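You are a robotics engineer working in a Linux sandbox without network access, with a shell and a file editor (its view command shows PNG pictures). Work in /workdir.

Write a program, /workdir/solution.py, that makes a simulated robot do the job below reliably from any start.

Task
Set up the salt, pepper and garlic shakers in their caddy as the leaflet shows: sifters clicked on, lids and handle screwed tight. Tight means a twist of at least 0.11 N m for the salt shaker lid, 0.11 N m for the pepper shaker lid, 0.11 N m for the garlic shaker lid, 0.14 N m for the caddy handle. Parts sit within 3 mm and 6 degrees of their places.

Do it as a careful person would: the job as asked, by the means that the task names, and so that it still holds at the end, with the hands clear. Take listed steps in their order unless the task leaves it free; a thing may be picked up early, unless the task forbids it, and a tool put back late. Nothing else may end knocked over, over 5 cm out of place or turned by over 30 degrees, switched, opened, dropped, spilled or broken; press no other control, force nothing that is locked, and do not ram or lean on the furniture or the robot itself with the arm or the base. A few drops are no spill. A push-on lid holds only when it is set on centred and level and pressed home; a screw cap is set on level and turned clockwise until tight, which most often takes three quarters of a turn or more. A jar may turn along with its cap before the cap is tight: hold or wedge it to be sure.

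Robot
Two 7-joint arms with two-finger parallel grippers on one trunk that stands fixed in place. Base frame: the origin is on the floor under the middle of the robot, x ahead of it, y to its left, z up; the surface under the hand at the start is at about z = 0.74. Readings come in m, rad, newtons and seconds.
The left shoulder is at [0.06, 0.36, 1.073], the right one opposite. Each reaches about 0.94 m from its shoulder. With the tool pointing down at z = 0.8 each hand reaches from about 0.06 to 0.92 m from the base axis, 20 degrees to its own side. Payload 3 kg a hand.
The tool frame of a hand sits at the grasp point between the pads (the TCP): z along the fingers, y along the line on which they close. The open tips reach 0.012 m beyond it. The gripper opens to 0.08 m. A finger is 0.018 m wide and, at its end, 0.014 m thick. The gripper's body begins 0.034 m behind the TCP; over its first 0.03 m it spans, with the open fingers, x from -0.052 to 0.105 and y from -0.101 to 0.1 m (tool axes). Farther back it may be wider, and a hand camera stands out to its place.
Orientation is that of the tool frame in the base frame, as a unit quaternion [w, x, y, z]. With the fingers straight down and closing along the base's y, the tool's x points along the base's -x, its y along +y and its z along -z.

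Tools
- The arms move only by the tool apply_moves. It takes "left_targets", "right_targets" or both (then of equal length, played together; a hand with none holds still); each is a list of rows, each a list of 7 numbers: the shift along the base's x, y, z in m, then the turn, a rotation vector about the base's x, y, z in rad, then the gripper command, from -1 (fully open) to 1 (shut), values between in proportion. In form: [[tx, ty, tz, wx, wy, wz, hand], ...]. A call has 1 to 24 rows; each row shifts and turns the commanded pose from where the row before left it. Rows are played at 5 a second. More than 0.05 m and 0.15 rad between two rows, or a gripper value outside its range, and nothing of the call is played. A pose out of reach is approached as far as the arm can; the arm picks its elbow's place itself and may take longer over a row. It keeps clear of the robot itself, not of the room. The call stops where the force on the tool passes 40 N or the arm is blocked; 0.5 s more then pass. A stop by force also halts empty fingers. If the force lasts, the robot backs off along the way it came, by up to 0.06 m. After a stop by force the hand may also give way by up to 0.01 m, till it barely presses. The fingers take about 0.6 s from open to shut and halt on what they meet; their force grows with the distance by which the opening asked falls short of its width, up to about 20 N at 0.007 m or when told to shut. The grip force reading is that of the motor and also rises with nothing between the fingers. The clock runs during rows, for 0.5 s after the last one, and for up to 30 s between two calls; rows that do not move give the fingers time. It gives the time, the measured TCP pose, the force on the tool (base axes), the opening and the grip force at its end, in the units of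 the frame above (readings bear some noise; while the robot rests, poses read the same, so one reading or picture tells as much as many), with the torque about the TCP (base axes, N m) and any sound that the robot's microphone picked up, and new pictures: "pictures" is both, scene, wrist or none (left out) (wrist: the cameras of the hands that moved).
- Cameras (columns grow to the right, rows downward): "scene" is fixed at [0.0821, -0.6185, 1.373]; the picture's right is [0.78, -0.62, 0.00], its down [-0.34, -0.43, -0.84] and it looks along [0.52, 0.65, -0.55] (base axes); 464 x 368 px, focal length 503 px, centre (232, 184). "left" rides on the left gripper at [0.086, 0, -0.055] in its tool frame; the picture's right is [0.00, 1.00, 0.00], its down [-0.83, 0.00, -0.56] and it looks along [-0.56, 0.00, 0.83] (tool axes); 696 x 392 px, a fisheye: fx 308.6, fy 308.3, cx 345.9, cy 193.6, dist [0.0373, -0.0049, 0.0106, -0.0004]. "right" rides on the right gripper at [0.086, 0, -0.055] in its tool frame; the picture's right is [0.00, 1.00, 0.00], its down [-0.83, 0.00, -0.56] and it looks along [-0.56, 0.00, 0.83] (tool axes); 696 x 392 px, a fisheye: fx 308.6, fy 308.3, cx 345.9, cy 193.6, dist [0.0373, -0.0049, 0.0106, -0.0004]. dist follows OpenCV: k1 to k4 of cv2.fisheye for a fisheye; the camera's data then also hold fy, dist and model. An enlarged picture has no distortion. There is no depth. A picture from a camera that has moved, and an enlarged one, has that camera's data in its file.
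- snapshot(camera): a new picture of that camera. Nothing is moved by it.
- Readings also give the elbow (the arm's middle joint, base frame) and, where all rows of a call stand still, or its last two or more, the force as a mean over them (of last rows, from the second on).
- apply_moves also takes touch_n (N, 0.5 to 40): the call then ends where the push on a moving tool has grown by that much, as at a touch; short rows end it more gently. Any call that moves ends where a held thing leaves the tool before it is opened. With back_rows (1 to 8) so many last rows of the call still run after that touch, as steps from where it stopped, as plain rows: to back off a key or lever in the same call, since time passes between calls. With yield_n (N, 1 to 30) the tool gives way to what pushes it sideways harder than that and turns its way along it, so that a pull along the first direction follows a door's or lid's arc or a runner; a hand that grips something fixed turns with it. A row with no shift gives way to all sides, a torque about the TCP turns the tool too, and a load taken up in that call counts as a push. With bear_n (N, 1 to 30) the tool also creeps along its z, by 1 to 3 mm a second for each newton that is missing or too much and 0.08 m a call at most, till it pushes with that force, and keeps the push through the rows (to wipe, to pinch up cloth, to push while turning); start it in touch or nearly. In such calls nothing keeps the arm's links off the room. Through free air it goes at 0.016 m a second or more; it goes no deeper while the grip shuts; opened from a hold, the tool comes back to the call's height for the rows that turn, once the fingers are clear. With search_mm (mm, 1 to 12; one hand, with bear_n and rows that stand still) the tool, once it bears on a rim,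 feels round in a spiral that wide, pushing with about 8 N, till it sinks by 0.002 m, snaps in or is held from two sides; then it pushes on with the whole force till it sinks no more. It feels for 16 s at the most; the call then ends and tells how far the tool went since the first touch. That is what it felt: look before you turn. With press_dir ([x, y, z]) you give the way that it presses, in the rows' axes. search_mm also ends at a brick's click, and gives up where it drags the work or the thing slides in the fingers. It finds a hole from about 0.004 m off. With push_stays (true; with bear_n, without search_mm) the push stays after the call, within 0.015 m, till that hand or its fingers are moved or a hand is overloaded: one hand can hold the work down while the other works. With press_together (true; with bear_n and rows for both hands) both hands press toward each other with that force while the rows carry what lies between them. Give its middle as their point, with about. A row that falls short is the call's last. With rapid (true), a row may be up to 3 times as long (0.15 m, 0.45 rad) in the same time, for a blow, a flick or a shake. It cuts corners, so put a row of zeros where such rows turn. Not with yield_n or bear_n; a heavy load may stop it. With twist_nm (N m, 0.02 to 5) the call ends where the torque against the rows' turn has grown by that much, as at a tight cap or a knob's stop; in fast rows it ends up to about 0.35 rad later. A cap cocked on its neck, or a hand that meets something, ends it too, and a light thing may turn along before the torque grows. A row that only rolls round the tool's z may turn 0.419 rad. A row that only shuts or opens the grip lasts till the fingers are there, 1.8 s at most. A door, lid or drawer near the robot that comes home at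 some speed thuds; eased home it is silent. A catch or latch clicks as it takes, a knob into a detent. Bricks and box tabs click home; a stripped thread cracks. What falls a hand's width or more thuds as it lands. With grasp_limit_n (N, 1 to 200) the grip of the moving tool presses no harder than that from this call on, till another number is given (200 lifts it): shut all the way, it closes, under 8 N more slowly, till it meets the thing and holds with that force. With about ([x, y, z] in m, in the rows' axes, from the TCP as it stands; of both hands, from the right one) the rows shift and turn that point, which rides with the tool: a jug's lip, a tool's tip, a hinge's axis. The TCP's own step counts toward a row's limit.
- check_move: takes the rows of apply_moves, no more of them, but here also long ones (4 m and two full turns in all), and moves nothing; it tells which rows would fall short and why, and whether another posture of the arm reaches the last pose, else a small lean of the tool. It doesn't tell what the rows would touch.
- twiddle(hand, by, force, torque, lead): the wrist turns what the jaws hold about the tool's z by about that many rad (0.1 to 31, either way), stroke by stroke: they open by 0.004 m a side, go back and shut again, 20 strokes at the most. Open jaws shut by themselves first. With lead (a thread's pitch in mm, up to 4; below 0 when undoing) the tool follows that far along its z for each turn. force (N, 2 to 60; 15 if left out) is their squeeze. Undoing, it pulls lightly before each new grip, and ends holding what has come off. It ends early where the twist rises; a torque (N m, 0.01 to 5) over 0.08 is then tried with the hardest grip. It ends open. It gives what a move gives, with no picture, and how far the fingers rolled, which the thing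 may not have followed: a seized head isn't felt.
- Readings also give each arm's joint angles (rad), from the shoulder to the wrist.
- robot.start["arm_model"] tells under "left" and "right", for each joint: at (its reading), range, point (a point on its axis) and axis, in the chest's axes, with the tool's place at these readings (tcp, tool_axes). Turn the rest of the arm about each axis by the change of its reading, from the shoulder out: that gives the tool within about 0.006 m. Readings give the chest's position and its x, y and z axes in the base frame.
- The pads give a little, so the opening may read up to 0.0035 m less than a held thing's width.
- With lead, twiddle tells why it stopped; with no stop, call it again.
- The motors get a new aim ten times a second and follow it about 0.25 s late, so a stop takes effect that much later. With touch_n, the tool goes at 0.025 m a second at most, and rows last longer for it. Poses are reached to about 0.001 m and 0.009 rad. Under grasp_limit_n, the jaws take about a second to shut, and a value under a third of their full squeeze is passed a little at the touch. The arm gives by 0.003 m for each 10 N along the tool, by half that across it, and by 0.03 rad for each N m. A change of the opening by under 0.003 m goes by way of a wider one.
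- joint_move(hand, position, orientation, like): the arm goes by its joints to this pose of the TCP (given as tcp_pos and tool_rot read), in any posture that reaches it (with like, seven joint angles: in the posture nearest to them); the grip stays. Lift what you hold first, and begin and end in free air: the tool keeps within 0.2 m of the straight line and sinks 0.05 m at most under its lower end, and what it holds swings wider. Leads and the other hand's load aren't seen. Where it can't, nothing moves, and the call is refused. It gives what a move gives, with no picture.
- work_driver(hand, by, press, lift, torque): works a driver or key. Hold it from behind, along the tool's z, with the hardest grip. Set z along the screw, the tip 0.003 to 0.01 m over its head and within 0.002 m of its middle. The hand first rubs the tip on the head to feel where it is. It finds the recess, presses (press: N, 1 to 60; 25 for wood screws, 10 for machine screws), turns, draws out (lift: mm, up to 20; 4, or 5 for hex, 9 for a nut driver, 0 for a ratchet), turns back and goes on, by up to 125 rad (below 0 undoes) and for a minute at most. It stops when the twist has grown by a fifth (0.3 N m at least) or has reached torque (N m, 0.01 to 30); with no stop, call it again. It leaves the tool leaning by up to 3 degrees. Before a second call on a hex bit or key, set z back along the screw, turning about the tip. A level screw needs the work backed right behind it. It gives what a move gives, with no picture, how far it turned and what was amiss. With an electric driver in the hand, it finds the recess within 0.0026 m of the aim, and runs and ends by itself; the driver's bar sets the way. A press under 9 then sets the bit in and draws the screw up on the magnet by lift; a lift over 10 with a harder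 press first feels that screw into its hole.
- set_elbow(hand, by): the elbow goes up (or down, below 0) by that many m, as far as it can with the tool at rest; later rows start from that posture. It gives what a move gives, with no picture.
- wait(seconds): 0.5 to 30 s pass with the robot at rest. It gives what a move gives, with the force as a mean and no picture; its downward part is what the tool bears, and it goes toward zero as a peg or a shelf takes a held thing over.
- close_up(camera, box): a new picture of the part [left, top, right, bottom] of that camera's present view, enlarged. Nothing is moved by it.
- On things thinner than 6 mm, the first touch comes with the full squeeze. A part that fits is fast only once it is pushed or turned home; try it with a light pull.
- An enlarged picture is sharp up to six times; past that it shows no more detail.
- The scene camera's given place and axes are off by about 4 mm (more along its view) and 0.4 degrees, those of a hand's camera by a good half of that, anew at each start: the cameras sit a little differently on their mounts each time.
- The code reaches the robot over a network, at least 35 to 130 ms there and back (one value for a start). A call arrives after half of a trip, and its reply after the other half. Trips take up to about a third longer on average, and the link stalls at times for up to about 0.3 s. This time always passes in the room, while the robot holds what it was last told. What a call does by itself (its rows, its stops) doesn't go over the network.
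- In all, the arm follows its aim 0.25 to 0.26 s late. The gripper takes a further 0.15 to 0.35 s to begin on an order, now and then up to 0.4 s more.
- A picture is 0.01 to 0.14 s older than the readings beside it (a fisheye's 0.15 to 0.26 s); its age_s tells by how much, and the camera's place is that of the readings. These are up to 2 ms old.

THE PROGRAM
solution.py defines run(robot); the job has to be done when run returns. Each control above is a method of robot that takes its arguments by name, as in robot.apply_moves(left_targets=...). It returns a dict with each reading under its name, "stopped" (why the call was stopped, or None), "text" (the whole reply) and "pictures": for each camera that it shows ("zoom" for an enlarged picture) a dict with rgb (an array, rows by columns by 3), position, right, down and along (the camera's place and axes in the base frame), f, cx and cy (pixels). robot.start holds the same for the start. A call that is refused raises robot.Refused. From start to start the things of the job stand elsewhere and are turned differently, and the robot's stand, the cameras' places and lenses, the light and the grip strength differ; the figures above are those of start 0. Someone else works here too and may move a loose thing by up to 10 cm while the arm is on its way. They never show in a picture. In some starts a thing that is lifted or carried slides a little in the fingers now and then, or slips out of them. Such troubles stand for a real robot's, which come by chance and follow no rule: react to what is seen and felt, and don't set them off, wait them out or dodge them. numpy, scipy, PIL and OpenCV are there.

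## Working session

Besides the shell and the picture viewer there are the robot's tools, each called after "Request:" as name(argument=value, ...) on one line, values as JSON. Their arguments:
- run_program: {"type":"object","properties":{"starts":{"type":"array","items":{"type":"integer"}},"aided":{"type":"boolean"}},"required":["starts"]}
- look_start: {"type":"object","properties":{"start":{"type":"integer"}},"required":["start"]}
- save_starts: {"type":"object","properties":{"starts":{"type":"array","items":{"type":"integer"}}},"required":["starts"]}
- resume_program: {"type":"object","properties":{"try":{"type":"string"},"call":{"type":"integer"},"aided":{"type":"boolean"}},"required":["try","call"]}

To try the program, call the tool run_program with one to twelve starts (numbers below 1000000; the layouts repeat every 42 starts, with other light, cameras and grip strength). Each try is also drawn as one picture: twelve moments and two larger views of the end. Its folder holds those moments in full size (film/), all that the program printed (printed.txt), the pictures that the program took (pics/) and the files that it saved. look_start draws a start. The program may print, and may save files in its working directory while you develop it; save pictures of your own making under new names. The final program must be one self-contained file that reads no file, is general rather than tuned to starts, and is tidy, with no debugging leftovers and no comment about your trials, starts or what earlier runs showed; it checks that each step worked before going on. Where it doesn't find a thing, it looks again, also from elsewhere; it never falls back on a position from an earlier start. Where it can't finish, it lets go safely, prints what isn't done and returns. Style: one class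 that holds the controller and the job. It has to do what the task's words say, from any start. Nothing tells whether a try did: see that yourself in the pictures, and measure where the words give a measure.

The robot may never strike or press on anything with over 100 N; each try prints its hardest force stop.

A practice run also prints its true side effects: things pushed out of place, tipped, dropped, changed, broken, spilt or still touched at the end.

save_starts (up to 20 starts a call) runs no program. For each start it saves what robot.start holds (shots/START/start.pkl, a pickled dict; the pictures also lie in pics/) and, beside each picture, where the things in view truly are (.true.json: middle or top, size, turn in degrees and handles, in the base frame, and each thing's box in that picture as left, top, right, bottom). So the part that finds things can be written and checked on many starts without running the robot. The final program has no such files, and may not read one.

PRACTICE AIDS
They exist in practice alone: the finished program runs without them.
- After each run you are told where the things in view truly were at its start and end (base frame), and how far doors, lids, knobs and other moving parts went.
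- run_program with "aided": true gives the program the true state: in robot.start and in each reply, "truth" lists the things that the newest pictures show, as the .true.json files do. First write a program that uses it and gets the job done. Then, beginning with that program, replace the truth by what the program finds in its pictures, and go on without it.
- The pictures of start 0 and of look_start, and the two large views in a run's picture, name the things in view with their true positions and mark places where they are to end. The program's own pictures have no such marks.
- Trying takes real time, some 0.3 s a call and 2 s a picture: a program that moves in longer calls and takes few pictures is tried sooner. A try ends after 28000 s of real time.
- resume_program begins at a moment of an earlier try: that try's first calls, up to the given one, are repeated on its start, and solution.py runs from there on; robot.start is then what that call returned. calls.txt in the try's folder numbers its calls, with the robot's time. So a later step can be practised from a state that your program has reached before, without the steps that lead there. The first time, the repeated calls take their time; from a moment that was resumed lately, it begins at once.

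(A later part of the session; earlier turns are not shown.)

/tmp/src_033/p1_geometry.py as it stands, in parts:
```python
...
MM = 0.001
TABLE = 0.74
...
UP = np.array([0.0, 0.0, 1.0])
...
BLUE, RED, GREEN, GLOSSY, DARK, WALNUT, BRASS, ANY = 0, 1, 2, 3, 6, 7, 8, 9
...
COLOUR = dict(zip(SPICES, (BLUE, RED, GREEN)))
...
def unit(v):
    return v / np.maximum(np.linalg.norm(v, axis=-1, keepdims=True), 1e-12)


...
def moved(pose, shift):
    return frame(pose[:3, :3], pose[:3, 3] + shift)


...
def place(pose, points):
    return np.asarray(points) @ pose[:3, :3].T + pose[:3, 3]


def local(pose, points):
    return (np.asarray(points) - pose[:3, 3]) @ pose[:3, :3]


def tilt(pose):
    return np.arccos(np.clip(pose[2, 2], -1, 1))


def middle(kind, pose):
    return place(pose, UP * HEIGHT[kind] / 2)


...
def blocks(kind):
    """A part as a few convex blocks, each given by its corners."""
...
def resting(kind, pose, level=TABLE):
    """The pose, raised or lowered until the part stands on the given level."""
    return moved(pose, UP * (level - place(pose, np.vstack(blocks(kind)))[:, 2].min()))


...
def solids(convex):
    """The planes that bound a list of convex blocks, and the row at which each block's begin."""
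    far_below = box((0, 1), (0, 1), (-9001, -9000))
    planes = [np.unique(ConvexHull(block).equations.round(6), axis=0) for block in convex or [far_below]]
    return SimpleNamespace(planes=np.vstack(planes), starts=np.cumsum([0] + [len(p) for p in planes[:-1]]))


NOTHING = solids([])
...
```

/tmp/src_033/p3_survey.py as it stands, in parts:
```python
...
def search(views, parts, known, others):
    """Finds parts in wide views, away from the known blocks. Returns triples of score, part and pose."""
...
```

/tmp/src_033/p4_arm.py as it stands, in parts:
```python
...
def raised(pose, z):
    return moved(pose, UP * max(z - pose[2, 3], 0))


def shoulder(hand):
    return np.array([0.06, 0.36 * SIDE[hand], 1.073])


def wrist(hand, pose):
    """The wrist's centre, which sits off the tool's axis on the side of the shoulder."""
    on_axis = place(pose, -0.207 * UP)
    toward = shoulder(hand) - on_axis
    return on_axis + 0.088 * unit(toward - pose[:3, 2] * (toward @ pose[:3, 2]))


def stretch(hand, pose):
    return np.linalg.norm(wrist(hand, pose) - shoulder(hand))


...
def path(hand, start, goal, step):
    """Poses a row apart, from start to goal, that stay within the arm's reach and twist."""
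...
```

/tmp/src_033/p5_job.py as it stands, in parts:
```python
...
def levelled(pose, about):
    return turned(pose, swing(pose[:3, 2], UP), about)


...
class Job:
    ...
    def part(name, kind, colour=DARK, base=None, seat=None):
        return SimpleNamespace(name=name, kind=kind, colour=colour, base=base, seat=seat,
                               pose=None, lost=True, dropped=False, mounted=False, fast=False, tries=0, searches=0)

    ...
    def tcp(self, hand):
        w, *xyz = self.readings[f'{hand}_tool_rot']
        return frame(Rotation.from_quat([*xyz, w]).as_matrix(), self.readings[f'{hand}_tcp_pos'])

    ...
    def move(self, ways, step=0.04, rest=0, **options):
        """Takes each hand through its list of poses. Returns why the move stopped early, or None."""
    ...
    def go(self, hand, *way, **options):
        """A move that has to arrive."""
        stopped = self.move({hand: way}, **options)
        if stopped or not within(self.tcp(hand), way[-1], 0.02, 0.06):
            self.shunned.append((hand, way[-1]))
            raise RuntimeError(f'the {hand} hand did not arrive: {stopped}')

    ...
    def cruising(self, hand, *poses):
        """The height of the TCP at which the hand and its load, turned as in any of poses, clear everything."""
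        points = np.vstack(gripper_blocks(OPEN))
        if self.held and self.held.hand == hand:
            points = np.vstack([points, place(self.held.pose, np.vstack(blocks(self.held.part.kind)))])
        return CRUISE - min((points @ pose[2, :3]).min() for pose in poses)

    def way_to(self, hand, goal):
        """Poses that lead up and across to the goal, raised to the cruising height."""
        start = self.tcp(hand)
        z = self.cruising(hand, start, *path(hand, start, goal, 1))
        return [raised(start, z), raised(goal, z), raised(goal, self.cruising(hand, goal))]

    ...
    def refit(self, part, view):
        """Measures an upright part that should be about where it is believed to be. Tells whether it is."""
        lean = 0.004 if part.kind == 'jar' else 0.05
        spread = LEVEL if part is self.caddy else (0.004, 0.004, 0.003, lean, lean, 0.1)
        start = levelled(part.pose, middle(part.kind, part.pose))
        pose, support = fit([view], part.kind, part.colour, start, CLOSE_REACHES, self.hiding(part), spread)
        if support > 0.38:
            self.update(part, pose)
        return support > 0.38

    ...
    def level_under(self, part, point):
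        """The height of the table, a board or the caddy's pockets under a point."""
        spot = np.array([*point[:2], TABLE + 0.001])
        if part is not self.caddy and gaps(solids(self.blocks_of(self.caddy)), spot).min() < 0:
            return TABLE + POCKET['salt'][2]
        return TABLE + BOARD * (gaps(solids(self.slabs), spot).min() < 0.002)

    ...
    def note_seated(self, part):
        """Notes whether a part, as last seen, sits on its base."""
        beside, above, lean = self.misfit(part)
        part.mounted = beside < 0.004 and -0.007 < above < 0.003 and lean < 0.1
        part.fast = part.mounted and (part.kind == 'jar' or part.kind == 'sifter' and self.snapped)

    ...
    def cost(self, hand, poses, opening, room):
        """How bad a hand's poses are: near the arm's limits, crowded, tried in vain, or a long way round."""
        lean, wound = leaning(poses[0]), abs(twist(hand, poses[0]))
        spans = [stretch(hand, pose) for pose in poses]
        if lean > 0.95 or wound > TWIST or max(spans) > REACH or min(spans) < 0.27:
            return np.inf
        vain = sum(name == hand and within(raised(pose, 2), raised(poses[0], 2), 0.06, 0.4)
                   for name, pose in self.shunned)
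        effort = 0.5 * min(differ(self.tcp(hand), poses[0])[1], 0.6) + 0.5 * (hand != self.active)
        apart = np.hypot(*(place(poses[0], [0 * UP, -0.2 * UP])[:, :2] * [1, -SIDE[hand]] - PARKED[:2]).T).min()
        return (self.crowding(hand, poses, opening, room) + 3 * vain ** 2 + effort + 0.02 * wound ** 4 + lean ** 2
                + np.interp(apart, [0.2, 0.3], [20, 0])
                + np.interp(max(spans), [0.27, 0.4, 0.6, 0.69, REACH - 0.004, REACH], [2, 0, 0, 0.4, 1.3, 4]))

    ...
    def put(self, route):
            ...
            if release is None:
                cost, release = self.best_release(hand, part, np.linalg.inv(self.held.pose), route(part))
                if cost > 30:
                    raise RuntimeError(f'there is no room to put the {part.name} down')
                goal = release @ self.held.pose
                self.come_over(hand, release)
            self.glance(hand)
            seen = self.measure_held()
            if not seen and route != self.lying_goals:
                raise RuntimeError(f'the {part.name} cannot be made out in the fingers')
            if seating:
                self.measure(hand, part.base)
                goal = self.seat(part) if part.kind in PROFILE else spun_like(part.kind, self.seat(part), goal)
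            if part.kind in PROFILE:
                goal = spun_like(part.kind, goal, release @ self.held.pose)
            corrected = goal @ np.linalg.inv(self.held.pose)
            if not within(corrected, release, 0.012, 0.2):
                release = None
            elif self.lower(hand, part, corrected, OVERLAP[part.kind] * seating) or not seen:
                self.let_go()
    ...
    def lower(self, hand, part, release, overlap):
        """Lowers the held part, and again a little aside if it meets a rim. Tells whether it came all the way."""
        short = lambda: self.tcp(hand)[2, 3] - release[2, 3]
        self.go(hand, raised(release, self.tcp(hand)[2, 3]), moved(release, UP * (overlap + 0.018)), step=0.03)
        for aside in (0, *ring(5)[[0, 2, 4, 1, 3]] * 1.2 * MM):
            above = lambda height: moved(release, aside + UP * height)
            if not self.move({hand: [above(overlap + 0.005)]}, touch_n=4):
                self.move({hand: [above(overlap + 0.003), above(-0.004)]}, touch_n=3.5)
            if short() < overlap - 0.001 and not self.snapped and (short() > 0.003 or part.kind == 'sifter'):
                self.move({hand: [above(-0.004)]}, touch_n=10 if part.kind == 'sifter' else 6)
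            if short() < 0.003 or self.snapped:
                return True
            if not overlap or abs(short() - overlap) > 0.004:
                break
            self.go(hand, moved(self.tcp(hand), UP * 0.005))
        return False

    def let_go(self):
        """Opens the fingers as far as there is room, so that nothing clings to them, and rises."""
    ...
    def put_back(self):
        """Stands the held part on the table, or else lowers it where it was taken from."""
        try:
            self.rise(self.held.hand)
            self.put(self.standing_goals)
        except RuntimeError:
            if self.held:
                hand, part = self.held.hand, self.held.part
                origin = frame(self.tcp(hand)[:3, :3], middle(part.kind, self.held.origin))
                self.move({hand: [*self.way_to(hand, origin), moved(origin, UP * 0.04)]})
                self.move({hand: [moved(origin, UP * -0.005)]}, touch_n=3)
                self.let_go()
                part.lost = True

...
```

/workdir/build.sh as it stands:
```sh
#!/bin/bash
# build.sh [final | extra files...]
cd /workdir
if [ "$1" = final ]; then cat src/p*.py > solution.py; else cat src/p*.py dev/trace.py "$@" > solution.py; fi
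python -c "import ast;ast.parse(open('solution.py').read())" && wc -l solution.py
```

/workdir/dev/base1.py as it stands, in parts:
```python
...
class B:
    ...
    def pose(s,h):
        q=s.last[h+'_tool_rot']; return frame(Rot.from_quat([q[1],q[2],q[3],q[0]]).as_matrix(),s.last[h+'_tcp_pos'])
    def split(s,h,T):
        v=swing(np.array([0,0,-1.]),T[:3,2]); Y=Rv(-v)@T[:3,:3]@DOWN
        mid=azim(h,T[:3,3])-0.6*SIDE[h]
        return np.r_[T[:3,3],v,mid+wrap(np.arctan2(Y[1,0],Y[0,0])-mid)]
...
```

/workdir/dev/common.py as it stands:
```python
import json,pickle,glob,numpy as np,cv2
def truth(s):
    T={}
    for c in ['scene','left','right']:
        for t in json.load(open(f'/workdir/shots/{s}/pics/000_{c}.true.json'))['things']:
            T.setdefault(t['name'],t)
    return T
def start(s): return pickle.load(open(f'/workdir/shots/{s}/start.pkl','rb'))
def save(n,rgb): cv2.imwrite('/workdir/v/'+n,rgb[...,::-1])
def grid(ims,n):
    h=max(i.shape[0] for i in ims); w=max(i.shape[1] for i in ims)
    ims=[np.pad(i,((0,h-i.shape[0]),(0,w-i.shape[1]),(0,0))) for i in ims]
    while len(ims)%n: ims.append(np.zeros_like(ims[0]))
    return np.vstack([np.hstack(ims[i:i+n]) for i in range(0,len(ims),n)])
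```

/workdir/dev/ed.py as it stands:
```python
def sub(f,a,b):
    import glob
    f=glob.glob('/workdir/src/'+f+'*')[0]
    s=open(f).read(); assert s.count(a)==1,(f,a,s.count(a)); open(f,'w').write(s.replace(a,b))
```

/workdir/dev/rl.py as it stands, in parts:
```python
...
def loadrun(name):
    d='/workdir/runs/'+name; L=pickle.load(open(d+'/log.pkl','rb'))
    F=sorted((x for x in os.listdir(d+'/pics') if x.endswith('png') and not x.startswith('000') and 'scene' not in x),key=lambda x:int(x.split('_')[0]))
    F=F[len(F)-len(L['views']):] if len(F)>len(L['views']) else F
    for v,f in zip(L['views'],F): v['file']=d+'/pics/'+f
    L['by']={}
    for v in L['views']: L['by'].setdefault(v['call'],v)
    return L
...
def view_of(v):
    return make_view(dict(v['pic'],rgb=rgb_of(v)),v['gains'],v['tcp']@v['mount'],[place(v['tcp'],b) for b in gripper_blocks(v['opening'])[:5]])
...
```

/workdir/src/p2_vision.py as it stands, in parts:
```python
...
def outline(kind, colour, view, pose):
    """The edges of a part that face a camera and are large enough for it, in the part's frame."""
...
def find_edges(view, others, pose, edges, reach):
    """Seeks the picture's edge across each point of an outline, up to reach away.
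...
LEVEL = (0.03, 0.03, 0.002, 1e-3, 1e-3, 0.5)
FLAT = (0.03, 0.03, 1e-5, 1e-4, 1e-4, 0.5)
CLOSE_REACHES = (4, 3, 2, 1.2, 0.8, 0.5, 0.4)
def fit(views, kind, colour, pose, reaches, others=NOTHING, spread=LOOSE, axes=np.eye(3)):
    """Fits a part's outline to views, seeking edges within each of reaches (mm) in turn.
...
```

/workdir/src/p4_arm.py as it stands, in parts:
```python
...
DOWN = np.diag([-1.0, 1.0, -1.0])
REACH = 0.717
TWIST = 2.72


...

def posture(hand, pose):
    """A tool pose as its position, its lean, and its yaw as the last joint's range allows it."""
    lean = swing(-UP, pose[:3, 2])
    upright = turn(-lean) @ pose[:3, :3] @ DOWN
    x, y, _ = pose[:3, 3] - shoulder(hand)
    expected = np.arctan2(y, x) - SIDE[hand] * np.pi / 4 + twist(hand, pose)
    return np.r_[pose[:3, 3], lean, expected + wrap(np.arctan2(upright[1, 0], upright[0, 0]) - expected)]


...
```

View /workdir/v/a.png

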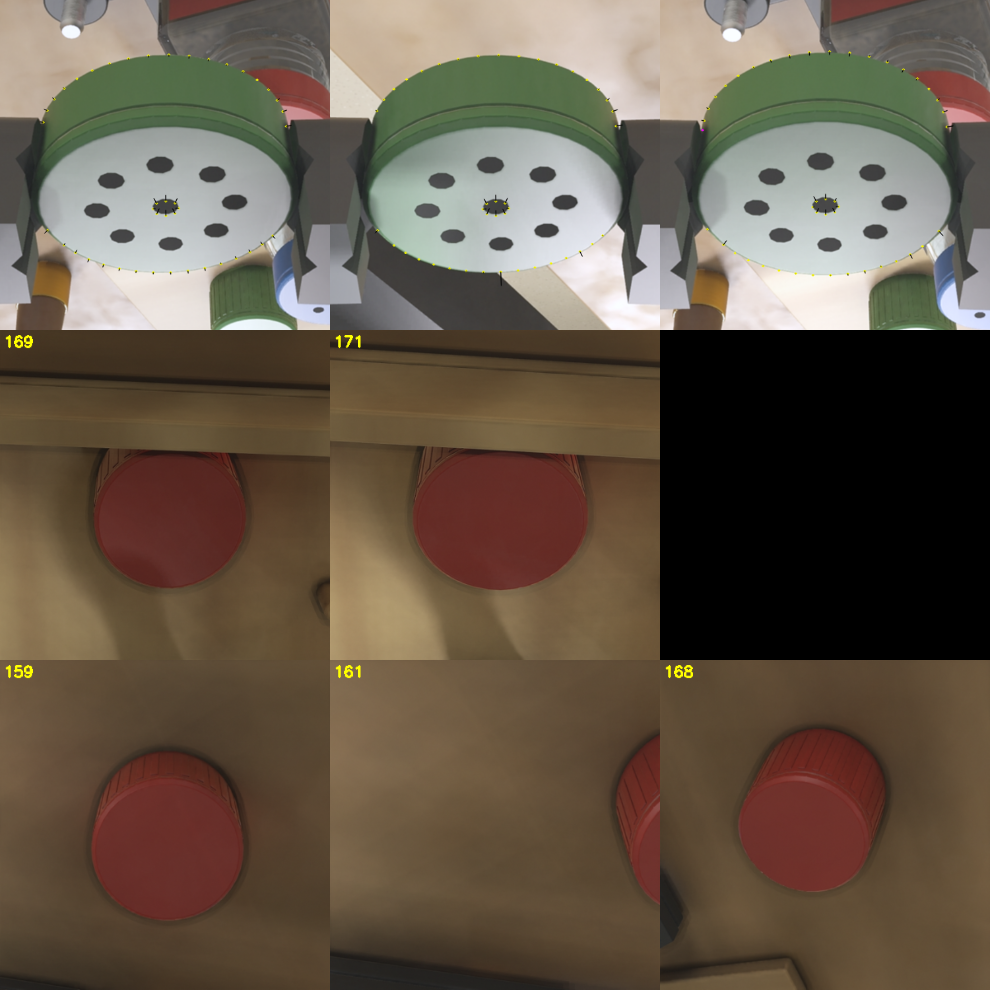

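```bash
cd /workdir/dev && cat > t69.py <<'EOF'
from rl import *
import re
for r in ('033_start191','033_start184','032_start169','032_start174'):
  L=loadrun(r); n=0
  for l in open(f'/workdir/runs/{r}/log.txt'):
    m=re.search(r'\] (?:approach|advance ========) (.*)',l)
    if m: cur=m[1].strip()
    m=re.search(r'#(\d+) measure_held',l)
    if m and 'sifter' in cur and n<5:
        n+=1; V=L['by'][int(m[1])]; v=view_of(V); P=V['parts'][cur]; tcp=V['tcp']; col=COLOUR[cur.split()[0]]
        Q,s=fit([v],'sifter',col,P,(6,*CLOSE_REACHES),spread=(0.005,0.002,0.005,0.05,0.2,0.05),axes=tcp[:3,:3])
        pts,N,o,cl,px,ins=find_edges(v,NOTHING,Q,outline('sifter',col,v,Q),.6e-3)
        print(r,m[1],round(s,2),(local(Q,tcp[:3,3])/MM).round(1),(local(P,tcp[:3,3])/MM).round(1),'tilt',np.degrees(tilt(Q)).round(1),'hole',(o[ins==DARK].mean()/MM).round(2))
EOF
OMP_NUM_THREADS=1 python t69.py
```

```text
033_start191 83 0.72 [-0.9  0.1 14.8] [-0.8  0.2 15.3] tilt 1.1 hole -0.03
033_start191 102 0.71 [ 0.7  0.1 14.9] [-0.2 -0.2 14.3] tilt 0.8 hole -0.03
033_start191 125 0.73 [-0.3  1.  14.6] [ 0.9  0.3 14.3] tilt 2.5 hole -0.03
033_start191 129 0.69 [-0.3  0.9 14.5] [ 0.9  0.3 14.3] tilt 2.4 hole -0.02
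033_start191 146 0.72 [-0.3  1.5 15.9] [-0.7  0.3 14.9] tilt 1.1 hole -0.03
033_start184 109 0.62 [-0.1 -0.  15.8] [ 0.5 -0.1 15.4] tilt 1.3 hole -0.06
033_start184 128 0.69 [-2.  -0.  19.8] [-1.1  1.2 20. ] tilt 0.7 hole nan
033_start184 148 0.64 [ 0.1 -0.1 15.8] [-1.   0.3 15.4] tilt 1.5 hole -0.06
033_start184 171 0.71 [-0.1  1.  13.5] [-0.7  0.6 12.9] tilt 1.0 hole -0.02
032_start169 120 0.68 [ 0.2  1.  14.9] [ 0.1  0.8 15.3] tilt 2.1 hole -0.03
032_start169 142 0.57 [-0.  -0.3 14.4] [ 0.6  0.3 13.7] tilt 1.2 hole -0.04
032_start169 161 0.67 [-0.   0.2 14.5] [-0.4 -0.7 14.5] tilt 1.8 hole -0.03
032_start174 83 0.72 [ 0.  -0.7 14.5] [-0.9  0.2 13.8] tilt 1.2 hole -0.03
032_start174 102 0.71 [-0.4  0.  13.9] [-0.3  0.  14.5] tilt 1.0 hole -0.02
032_start174 125 0.75 [ 0.8 -0.1 16.6] [ 0.9  0.8 15.7] tilt 0.2 hole -0.02/workdir/dev/t69.py:13: RuntimeWarning: Mean of empty slice.
  print(r,m[1],round(s,2),(local(Q,tcp[:3,3])/MM).round(1),(local(P,tcp[:3,3])/MM).round(1),'tilt',np.degrees(tilt(Q)).round(1),'hole',(o[ins==DARK].mean()/MM).round(2))
numpy/_core/_methods.py:144: RuntimeWarning: invalid value encountered in scalar divide
  ret = ret.dtype.type(ret / rcount)
```

```bash
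cd /workdir && python - <<'EOF'
import glob,re,numpy as np,collections
R=collections.defaultdict(list); Z=collections.defaultdict(list)
for f in sorted(glob.glob('runs/0[23][238]_*/log.txt')):
    L=open(f).read().split('\n')
    for i,l in enumerate(L):
        m=re.search(r'\] (?:approach|advance ========) (.*)',l)
        if m: cur=m[1].strip()
        m=re.search(r'check_seated .* t(\S+).*misfit\((\S+) (\S+)\)',l)
        if m: R[(cur.split()[-1],'fasten' in L[i+1] and 'fast ' in L[i+1])].append((float(m[2]),float(m[3]),float(re.search(r'\) t([\d.]+)',l)[1])))
        m=re.search(r'refit True (.*?) at\(\S+ \S+ (\S+)\)',l)
        if m: Z[m[1].split()[-1]].append(float(m[2]))
for k,a in R.items(): a=np.array(a); print(k,len(a),'beside',np.percentile(a[:,0],[50,100]).round(1),'above',np.percentile(a[:,1],[0,2,50,98,100]).round(1),'lean',np.percentile(a[:,2],[50,100]).round(1))
for k,a in Z.items(): print(k,np.percentile(a,[0,1,10,50,90,99,100]).round(1))
EOF
```

```text
('shaker', False) 143 beside [0.9 2.4] above [-0.6 -0.3  0.4  1.1  1.4] lean [0.1 0.3]
('sifter', False) 140 beside [0.2 0.4] above [-0.9 -0.6  0.   0.5  1.9] lean [0.5 1.9]
('lid', False) 137 beside [0.1 2.6] above [-4.7 -0.6  0.2  0.7  0.9] lean [1.  2.6]
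('lid', True) 140 beside [0.3 1.3] above [-8.3 -5.4 -4.5 -4.  -3.9] lean [1.2 2.5]
('handle', False) 46 beside [0.6 1.8] above [-2.  -1.  -0.1  1.6  1.6] lean [0.2 0.7]
('handle', True) 46 beside [0.8 2. ] above [-5.9 -4.6 -3.4 -2.3 -1.8] lean [0.2 0.5]
('sifter', True) 1 beside [0.2 0.2] above [0.2 0.2 0.2 0.2 0.2] lean [0.6 0.6]
caddy [760.3 760.9 761.4 761.8 762.3 762.7 764.2]
shaker [796.2 796.5 796.8 797.1 797.4 798.  802.4]
sifter [839.2 839.3 839.6 840.1 840.4 841.1 841.6]
lid [835.7 835.7 836.1 837.  841.2 841.4 841.5]
handle [831.3 831.4 831.7 833.5 835.7 836.1 836.6]
```

```bash
cd /workdir/dev && cat jb.py && cat > t70.py <<'EOF'
from jb import *
import re
R={'caddy':[],'jar':[]}
for f in sorted(glob.glob('/workdir/runs/028*/log.pkl'))+sorted(glob.glob('/workdir/runs/033_start18[56]/log.pkl')):
    r=f.split('/')[-2]; L=loadrun(r)
    for l in open(f[:-3]+'txt'):
        m=re.search(r'#(\d+) refit True (caddy|\w+ shaker) at\((\S+) (\S+) (\S+)\) t\S+(?: ERR\((\S+) (\S+) (\S+)\))?',l)
        if m and int(m[1]) in L['by']:
            V=L['by'][int(m[1])]; v=view_of(V); name=m[2]; kind='caddy' if name=='caddy' else 'jar'; col=COLOUR.get(name.split()[0],DARK)
            mid=np.array([float(m[i]) for i in (3,4,5)])*MM
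            if not m[6] and abs(mid[2]-.797)<.002 or (not m[6] and kind=='caddy'): continue
            T=mid-np.array([float(m[i]) for i in (6,7,8)])*MM if m[6] else mid*np.nan
            kinds=lambda n:'caddy' if n=='caddy' else 'handle' if 'handle' in n else 'lid' if 'lid' in n else 'sifter' if 'sifter' in n else 'jar'
            others=solids([place(P,b) for n,P in V['parts'].items() if n!=name and P is not None for b in blocks(kinds(n))])
            P=V['parts'][name]; P=resting(kind,levelled(P,middle(kind,P)),TABLE+.011*(kind=='jar'))
            Q,s=fit([v],kind,col,P,CLOSE_REACHES,others,FLAT if kind=='caddy' else (.004,.004,1e-5,.004,.004,.1))
            if not m[6]: print(r,m[1],(middle(kind,Q)/MM).round(1),round(s,2)); continue
            R[kind].append((np.linalg.norm((mid-T)[:2])/MM,np.linalg.norm((middle(kind,Q)-T)[:2])/MM,s,float(re.search(r's(0\.\d+)',l)[1])))
for k,a in R.items(): a=np.array(a); print(k,len(a),'old',np.percentile(a[:,0],[50,90,100]).round(2),'new',np.percentile(a[:,1],[50,90,100]).round(2),'support',np.percentile(a[:,2],[0,5,50]).round(2),np.percentile(a[:,3],[0,5,50]).round(2))
EOF
OMP_NUM_THREADS=1 python t70.py
```

```text
from rl import *
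def job_at(run, call, mounted=()):
    L=loadrun(run); C=sorted(L['by']); v=L['by'][min(C,key=lambda c:abs(c-call))]
    r={'left_tool_rot':[0,0,1,0],'right_tool_rot':[0,0,1,0],'left_tcp_pos':[.5,.3,1],'right_tcp_pos':[.5,-.3,1]}
    j=Job(SimpleNamespace(start=r)); j.slabs,j.rails,j.leaflet,j.cloth=L['furniture']
    for p in j.parts: p.pose=v['parts'][p.name]; p.lost=False
    for p in j.parts[1:]:
        j.note_seated(p)
    j.by={p.name:p for p in j.parts}; j.L=L; j.v=v
    return j
033_start185 185 [674.7 102.6 797. ] 0.74
033_start186 206 [614.3 139.8 797. ] 0.81
caddy 59 old [0.58 1.12 1.94] new [0.61 1.22 2.02] support [0.61 0.7  0.86] [0.61 0.7  0.86]
jar 232 old [0.45 0.78 1.36] new [0.44 0.8  1.21] support [0.67 0.7  0.76] [0.67 0.7  0.76]
```

```bash
cd /workdir && python - <<'EOF'
import sys; sys.path.insert(0,'dev')
from ed import sub
sub('p5','''        lean = 0.004 if part.kind == 'jar' else 0.05
        spread = LEVEL if part is self.caddy else (0.004, 0.004, 0.003, lean, lean, 0.1)
        start = levelled(part.pose, middle(part.kind, part.pose))
        pose, support''','''        centre, lean = middle(part.kind, part.pose), 0.004 if part.kind == 'jar' else 0.05
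        start, spread = levelled(part.pose, centre), (0.004, 0.004, 0.003, lean, lean, 0.1)
        if part is self.caddy or (part.kind == 'jar' and part.fast):
            start, spread = resting(part.kind, start, self.level_under(part, centre)), FLAT
        pose, support''')
sub('p5','''        part.mounted = beside < 0.004 and -0.007 < above < 0.003 and lean < 0.1
''','''        part.mounted = beside < 0.004 and -0.02 < above < 0.003 and lean < 0.1
''')
sub('p5','''        self.go(hand, raised(release, self.tcp(hand)[2, 3]), moved(release, UP * (overlap + 0.018)), step=0.03)
''','''        self.go(hand, raised(release, self.tcp(hand)[2, 3]))
''')
sub('p5','''                self.move({hand: [above(overlap + 0.003), above(-0.004)]}, touch_n=3.5)
''','''                self.move({hand: [above(overlap + 0.003), above(-0.004)]}, step=0.003, touch_n=3.5)
''')
sub('p5','''                self.move({hand: [above(-0.004)]}, touch_n=10 if part.kind == 'sifter' else 6)
''','''                self.move({hand: [above(-0.004)]}, step=0.003, touch_n=10 if part.kind == 'sifter' else 6)
''')
sub('p5','''                self.move({hand: [*self.way_to(hand, origin), moved(origin, UP * 0.04)]})
                self.move({hand: [moved(origin, UP * -0.005)]}, touch_n=3)
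''','''                self.move({hand: self.way_to(hand, origin)})
                self.move({hand: [moved(origin, UP * -0.005)]}, step=0.003, touch_n=3)
''')
sub('p5','''            if not seen and route != self.lying_goals:
                raise RuntimeError(f'the {part.name} cannot be made out in the fingers')
''','''            if not seen and route != self.lying_goals:
                self.shunned.append((hand, release))
                raise RuntimeError(f'the {part.name} cannot be made out in the fingers')
''')
sub('p4','''def posture(hand, pose):
''','''def overbend(hand, pose):
    """The sine of the angle by which the tool points out past the forearm's line; the wrist allows little."""
    span, (upper, lower) = stretch(hand, pose), ARM
    outward = (wrist(hand, pose) - shoulder(hand)) / span
    drop = np.arccos(np.clip((span ** 2 + lower ** 2 - upper ** 2) / (2 * span * lower), -1, 1))
    return pose[:3, 2] @ (outward * np.sin(drop) + unit(UP - outward * outward[2]) * np.cos(drop))


def posture(hand, pose):
''')
sub('p4','''REACH = 0.717
TWIST = 2.72
''','''ARM = (0.326, 0.393)    # the upper arm and the forearm
REACH = 0.717           # from the shoulder to the wrist
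TWIST = 2.72            # of the last joint, to either side
''')
sub('p5','''                + np.interp(apart, [0.2, 0.3], [20, 0])
''','''                + np.interp(apart, [0.2, 0.3], [20, 0]) + np.interp(overbend(hand, poses[0]), [0.15, 0.33], [0, 6])
''')
EOF
sed -n '/def put(self/,/def let_go/p' src/p5_job.py
```

```text
    def put(self, route):
        """Takes the held part to the best of its goals and lets it go there."""
        hand, part = self.held.hand, self.held.part
        seating = route == self.seat_goals
        release = None
        for _ in range(8):
            if release is None:
                cost, release = self.best_release(hand, part, np.linalg.inv(self.held.pose), route(part))
                if cost > 30:
                    raise RuntimeError(f'there is no room to put the {part.name} down')
                goal = release @ self.held.pose
                self.come_over(hand, release)
            self.glance(hand)
            seen = self.measure_held()
            if not seen and route != self.lying_goals:
                self.shunned.append((hand, release))
                raise RuntimeError(f'the {part.name} cannot be made out in the fingers')
            if seating:
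                self.measure(hand, part.base)
                goal = self.seat(part) if part.kind in PROFILE else spun_like(part.kind, self.seat(part), goal)
            if part.kind in PROFILE:
                goal = spun_like(part.kind, goal, release @ self.held.pose)
            corrected = goal @ np.linalg.inv(self.held.pose)
            if not within(corrected, release, 0.012, 0.2):
                release = None
            elif self.lower(hand, part, corrected, OVERLAP[part.kind] * seating) or not seen:
                self.let_go()
                return
            else:
                self.go(hand, raised(self.tcp(hand), self.cruising(hand, corrected)), rest=2)
        raise RuntimeError(f'the {part.name} does not go into its place')

    def lower(self, hand, part, release, overlap):
        """Lowers the held part, and again a little aside if it meets a rim. Tells whether it came all the way."""
        short = lambda: self.tcp(hand)[2, 3] - release[2, 3]
        self.go(hand, raised(release, self.tcp(hand)[2, 3]))
        for aside in (0, *ring(5)[[0, 2, 4, 1, 3]] * 1.2 * MM):
            above = lambda height: moved(release, aside + UP * height)
            if not self.move({hand: [above(overlap + 0.005)]}, touch_n=4):
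                self.move({hand: [above(overlap + 0.003), above(-0.004)]}, step=0.003, touch_n=3.5)
            if short() < overlap - 0.001 and not self.snapped and (short() > 0.003 or part.kind == 'sifter'):
                self.move({hand: [above(-0.004)]}, step=0.003, touch_n=10 if part.kind == 'sifter' else 6)
            if short() < 0.003 or self.snapped:
                return True
            if not overlap or abs(short() - overlap) > 0.004:
                break
            self.go(hand, moved(self.tcp(hand), UP * 0.005))
        return False

    def let_go(self):
```

```bash
cd /workdir && python - <<'EOF'
import sys; sys.path.insert(0,'dev')
from ed import sub
sub('p5','''                self.let_go()
                return
            else:
                self.go(hand, raised(self.tcp(hand), self.cruising(hand, corrected)), rest=2)
''','''                self.let_go()
                return
            elif seating:
                self.go(hand, raised(self.tcp(hand), self.cruising(hand, corrected)), rest=2)
            else:
                self.shunned.append((hand, release))
                release = None
''')
EOF
awk 'length>120{print FILENAME": "FNR": "length}' src/*.py; ./build.sh
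```

```text
1866 solution.py
```

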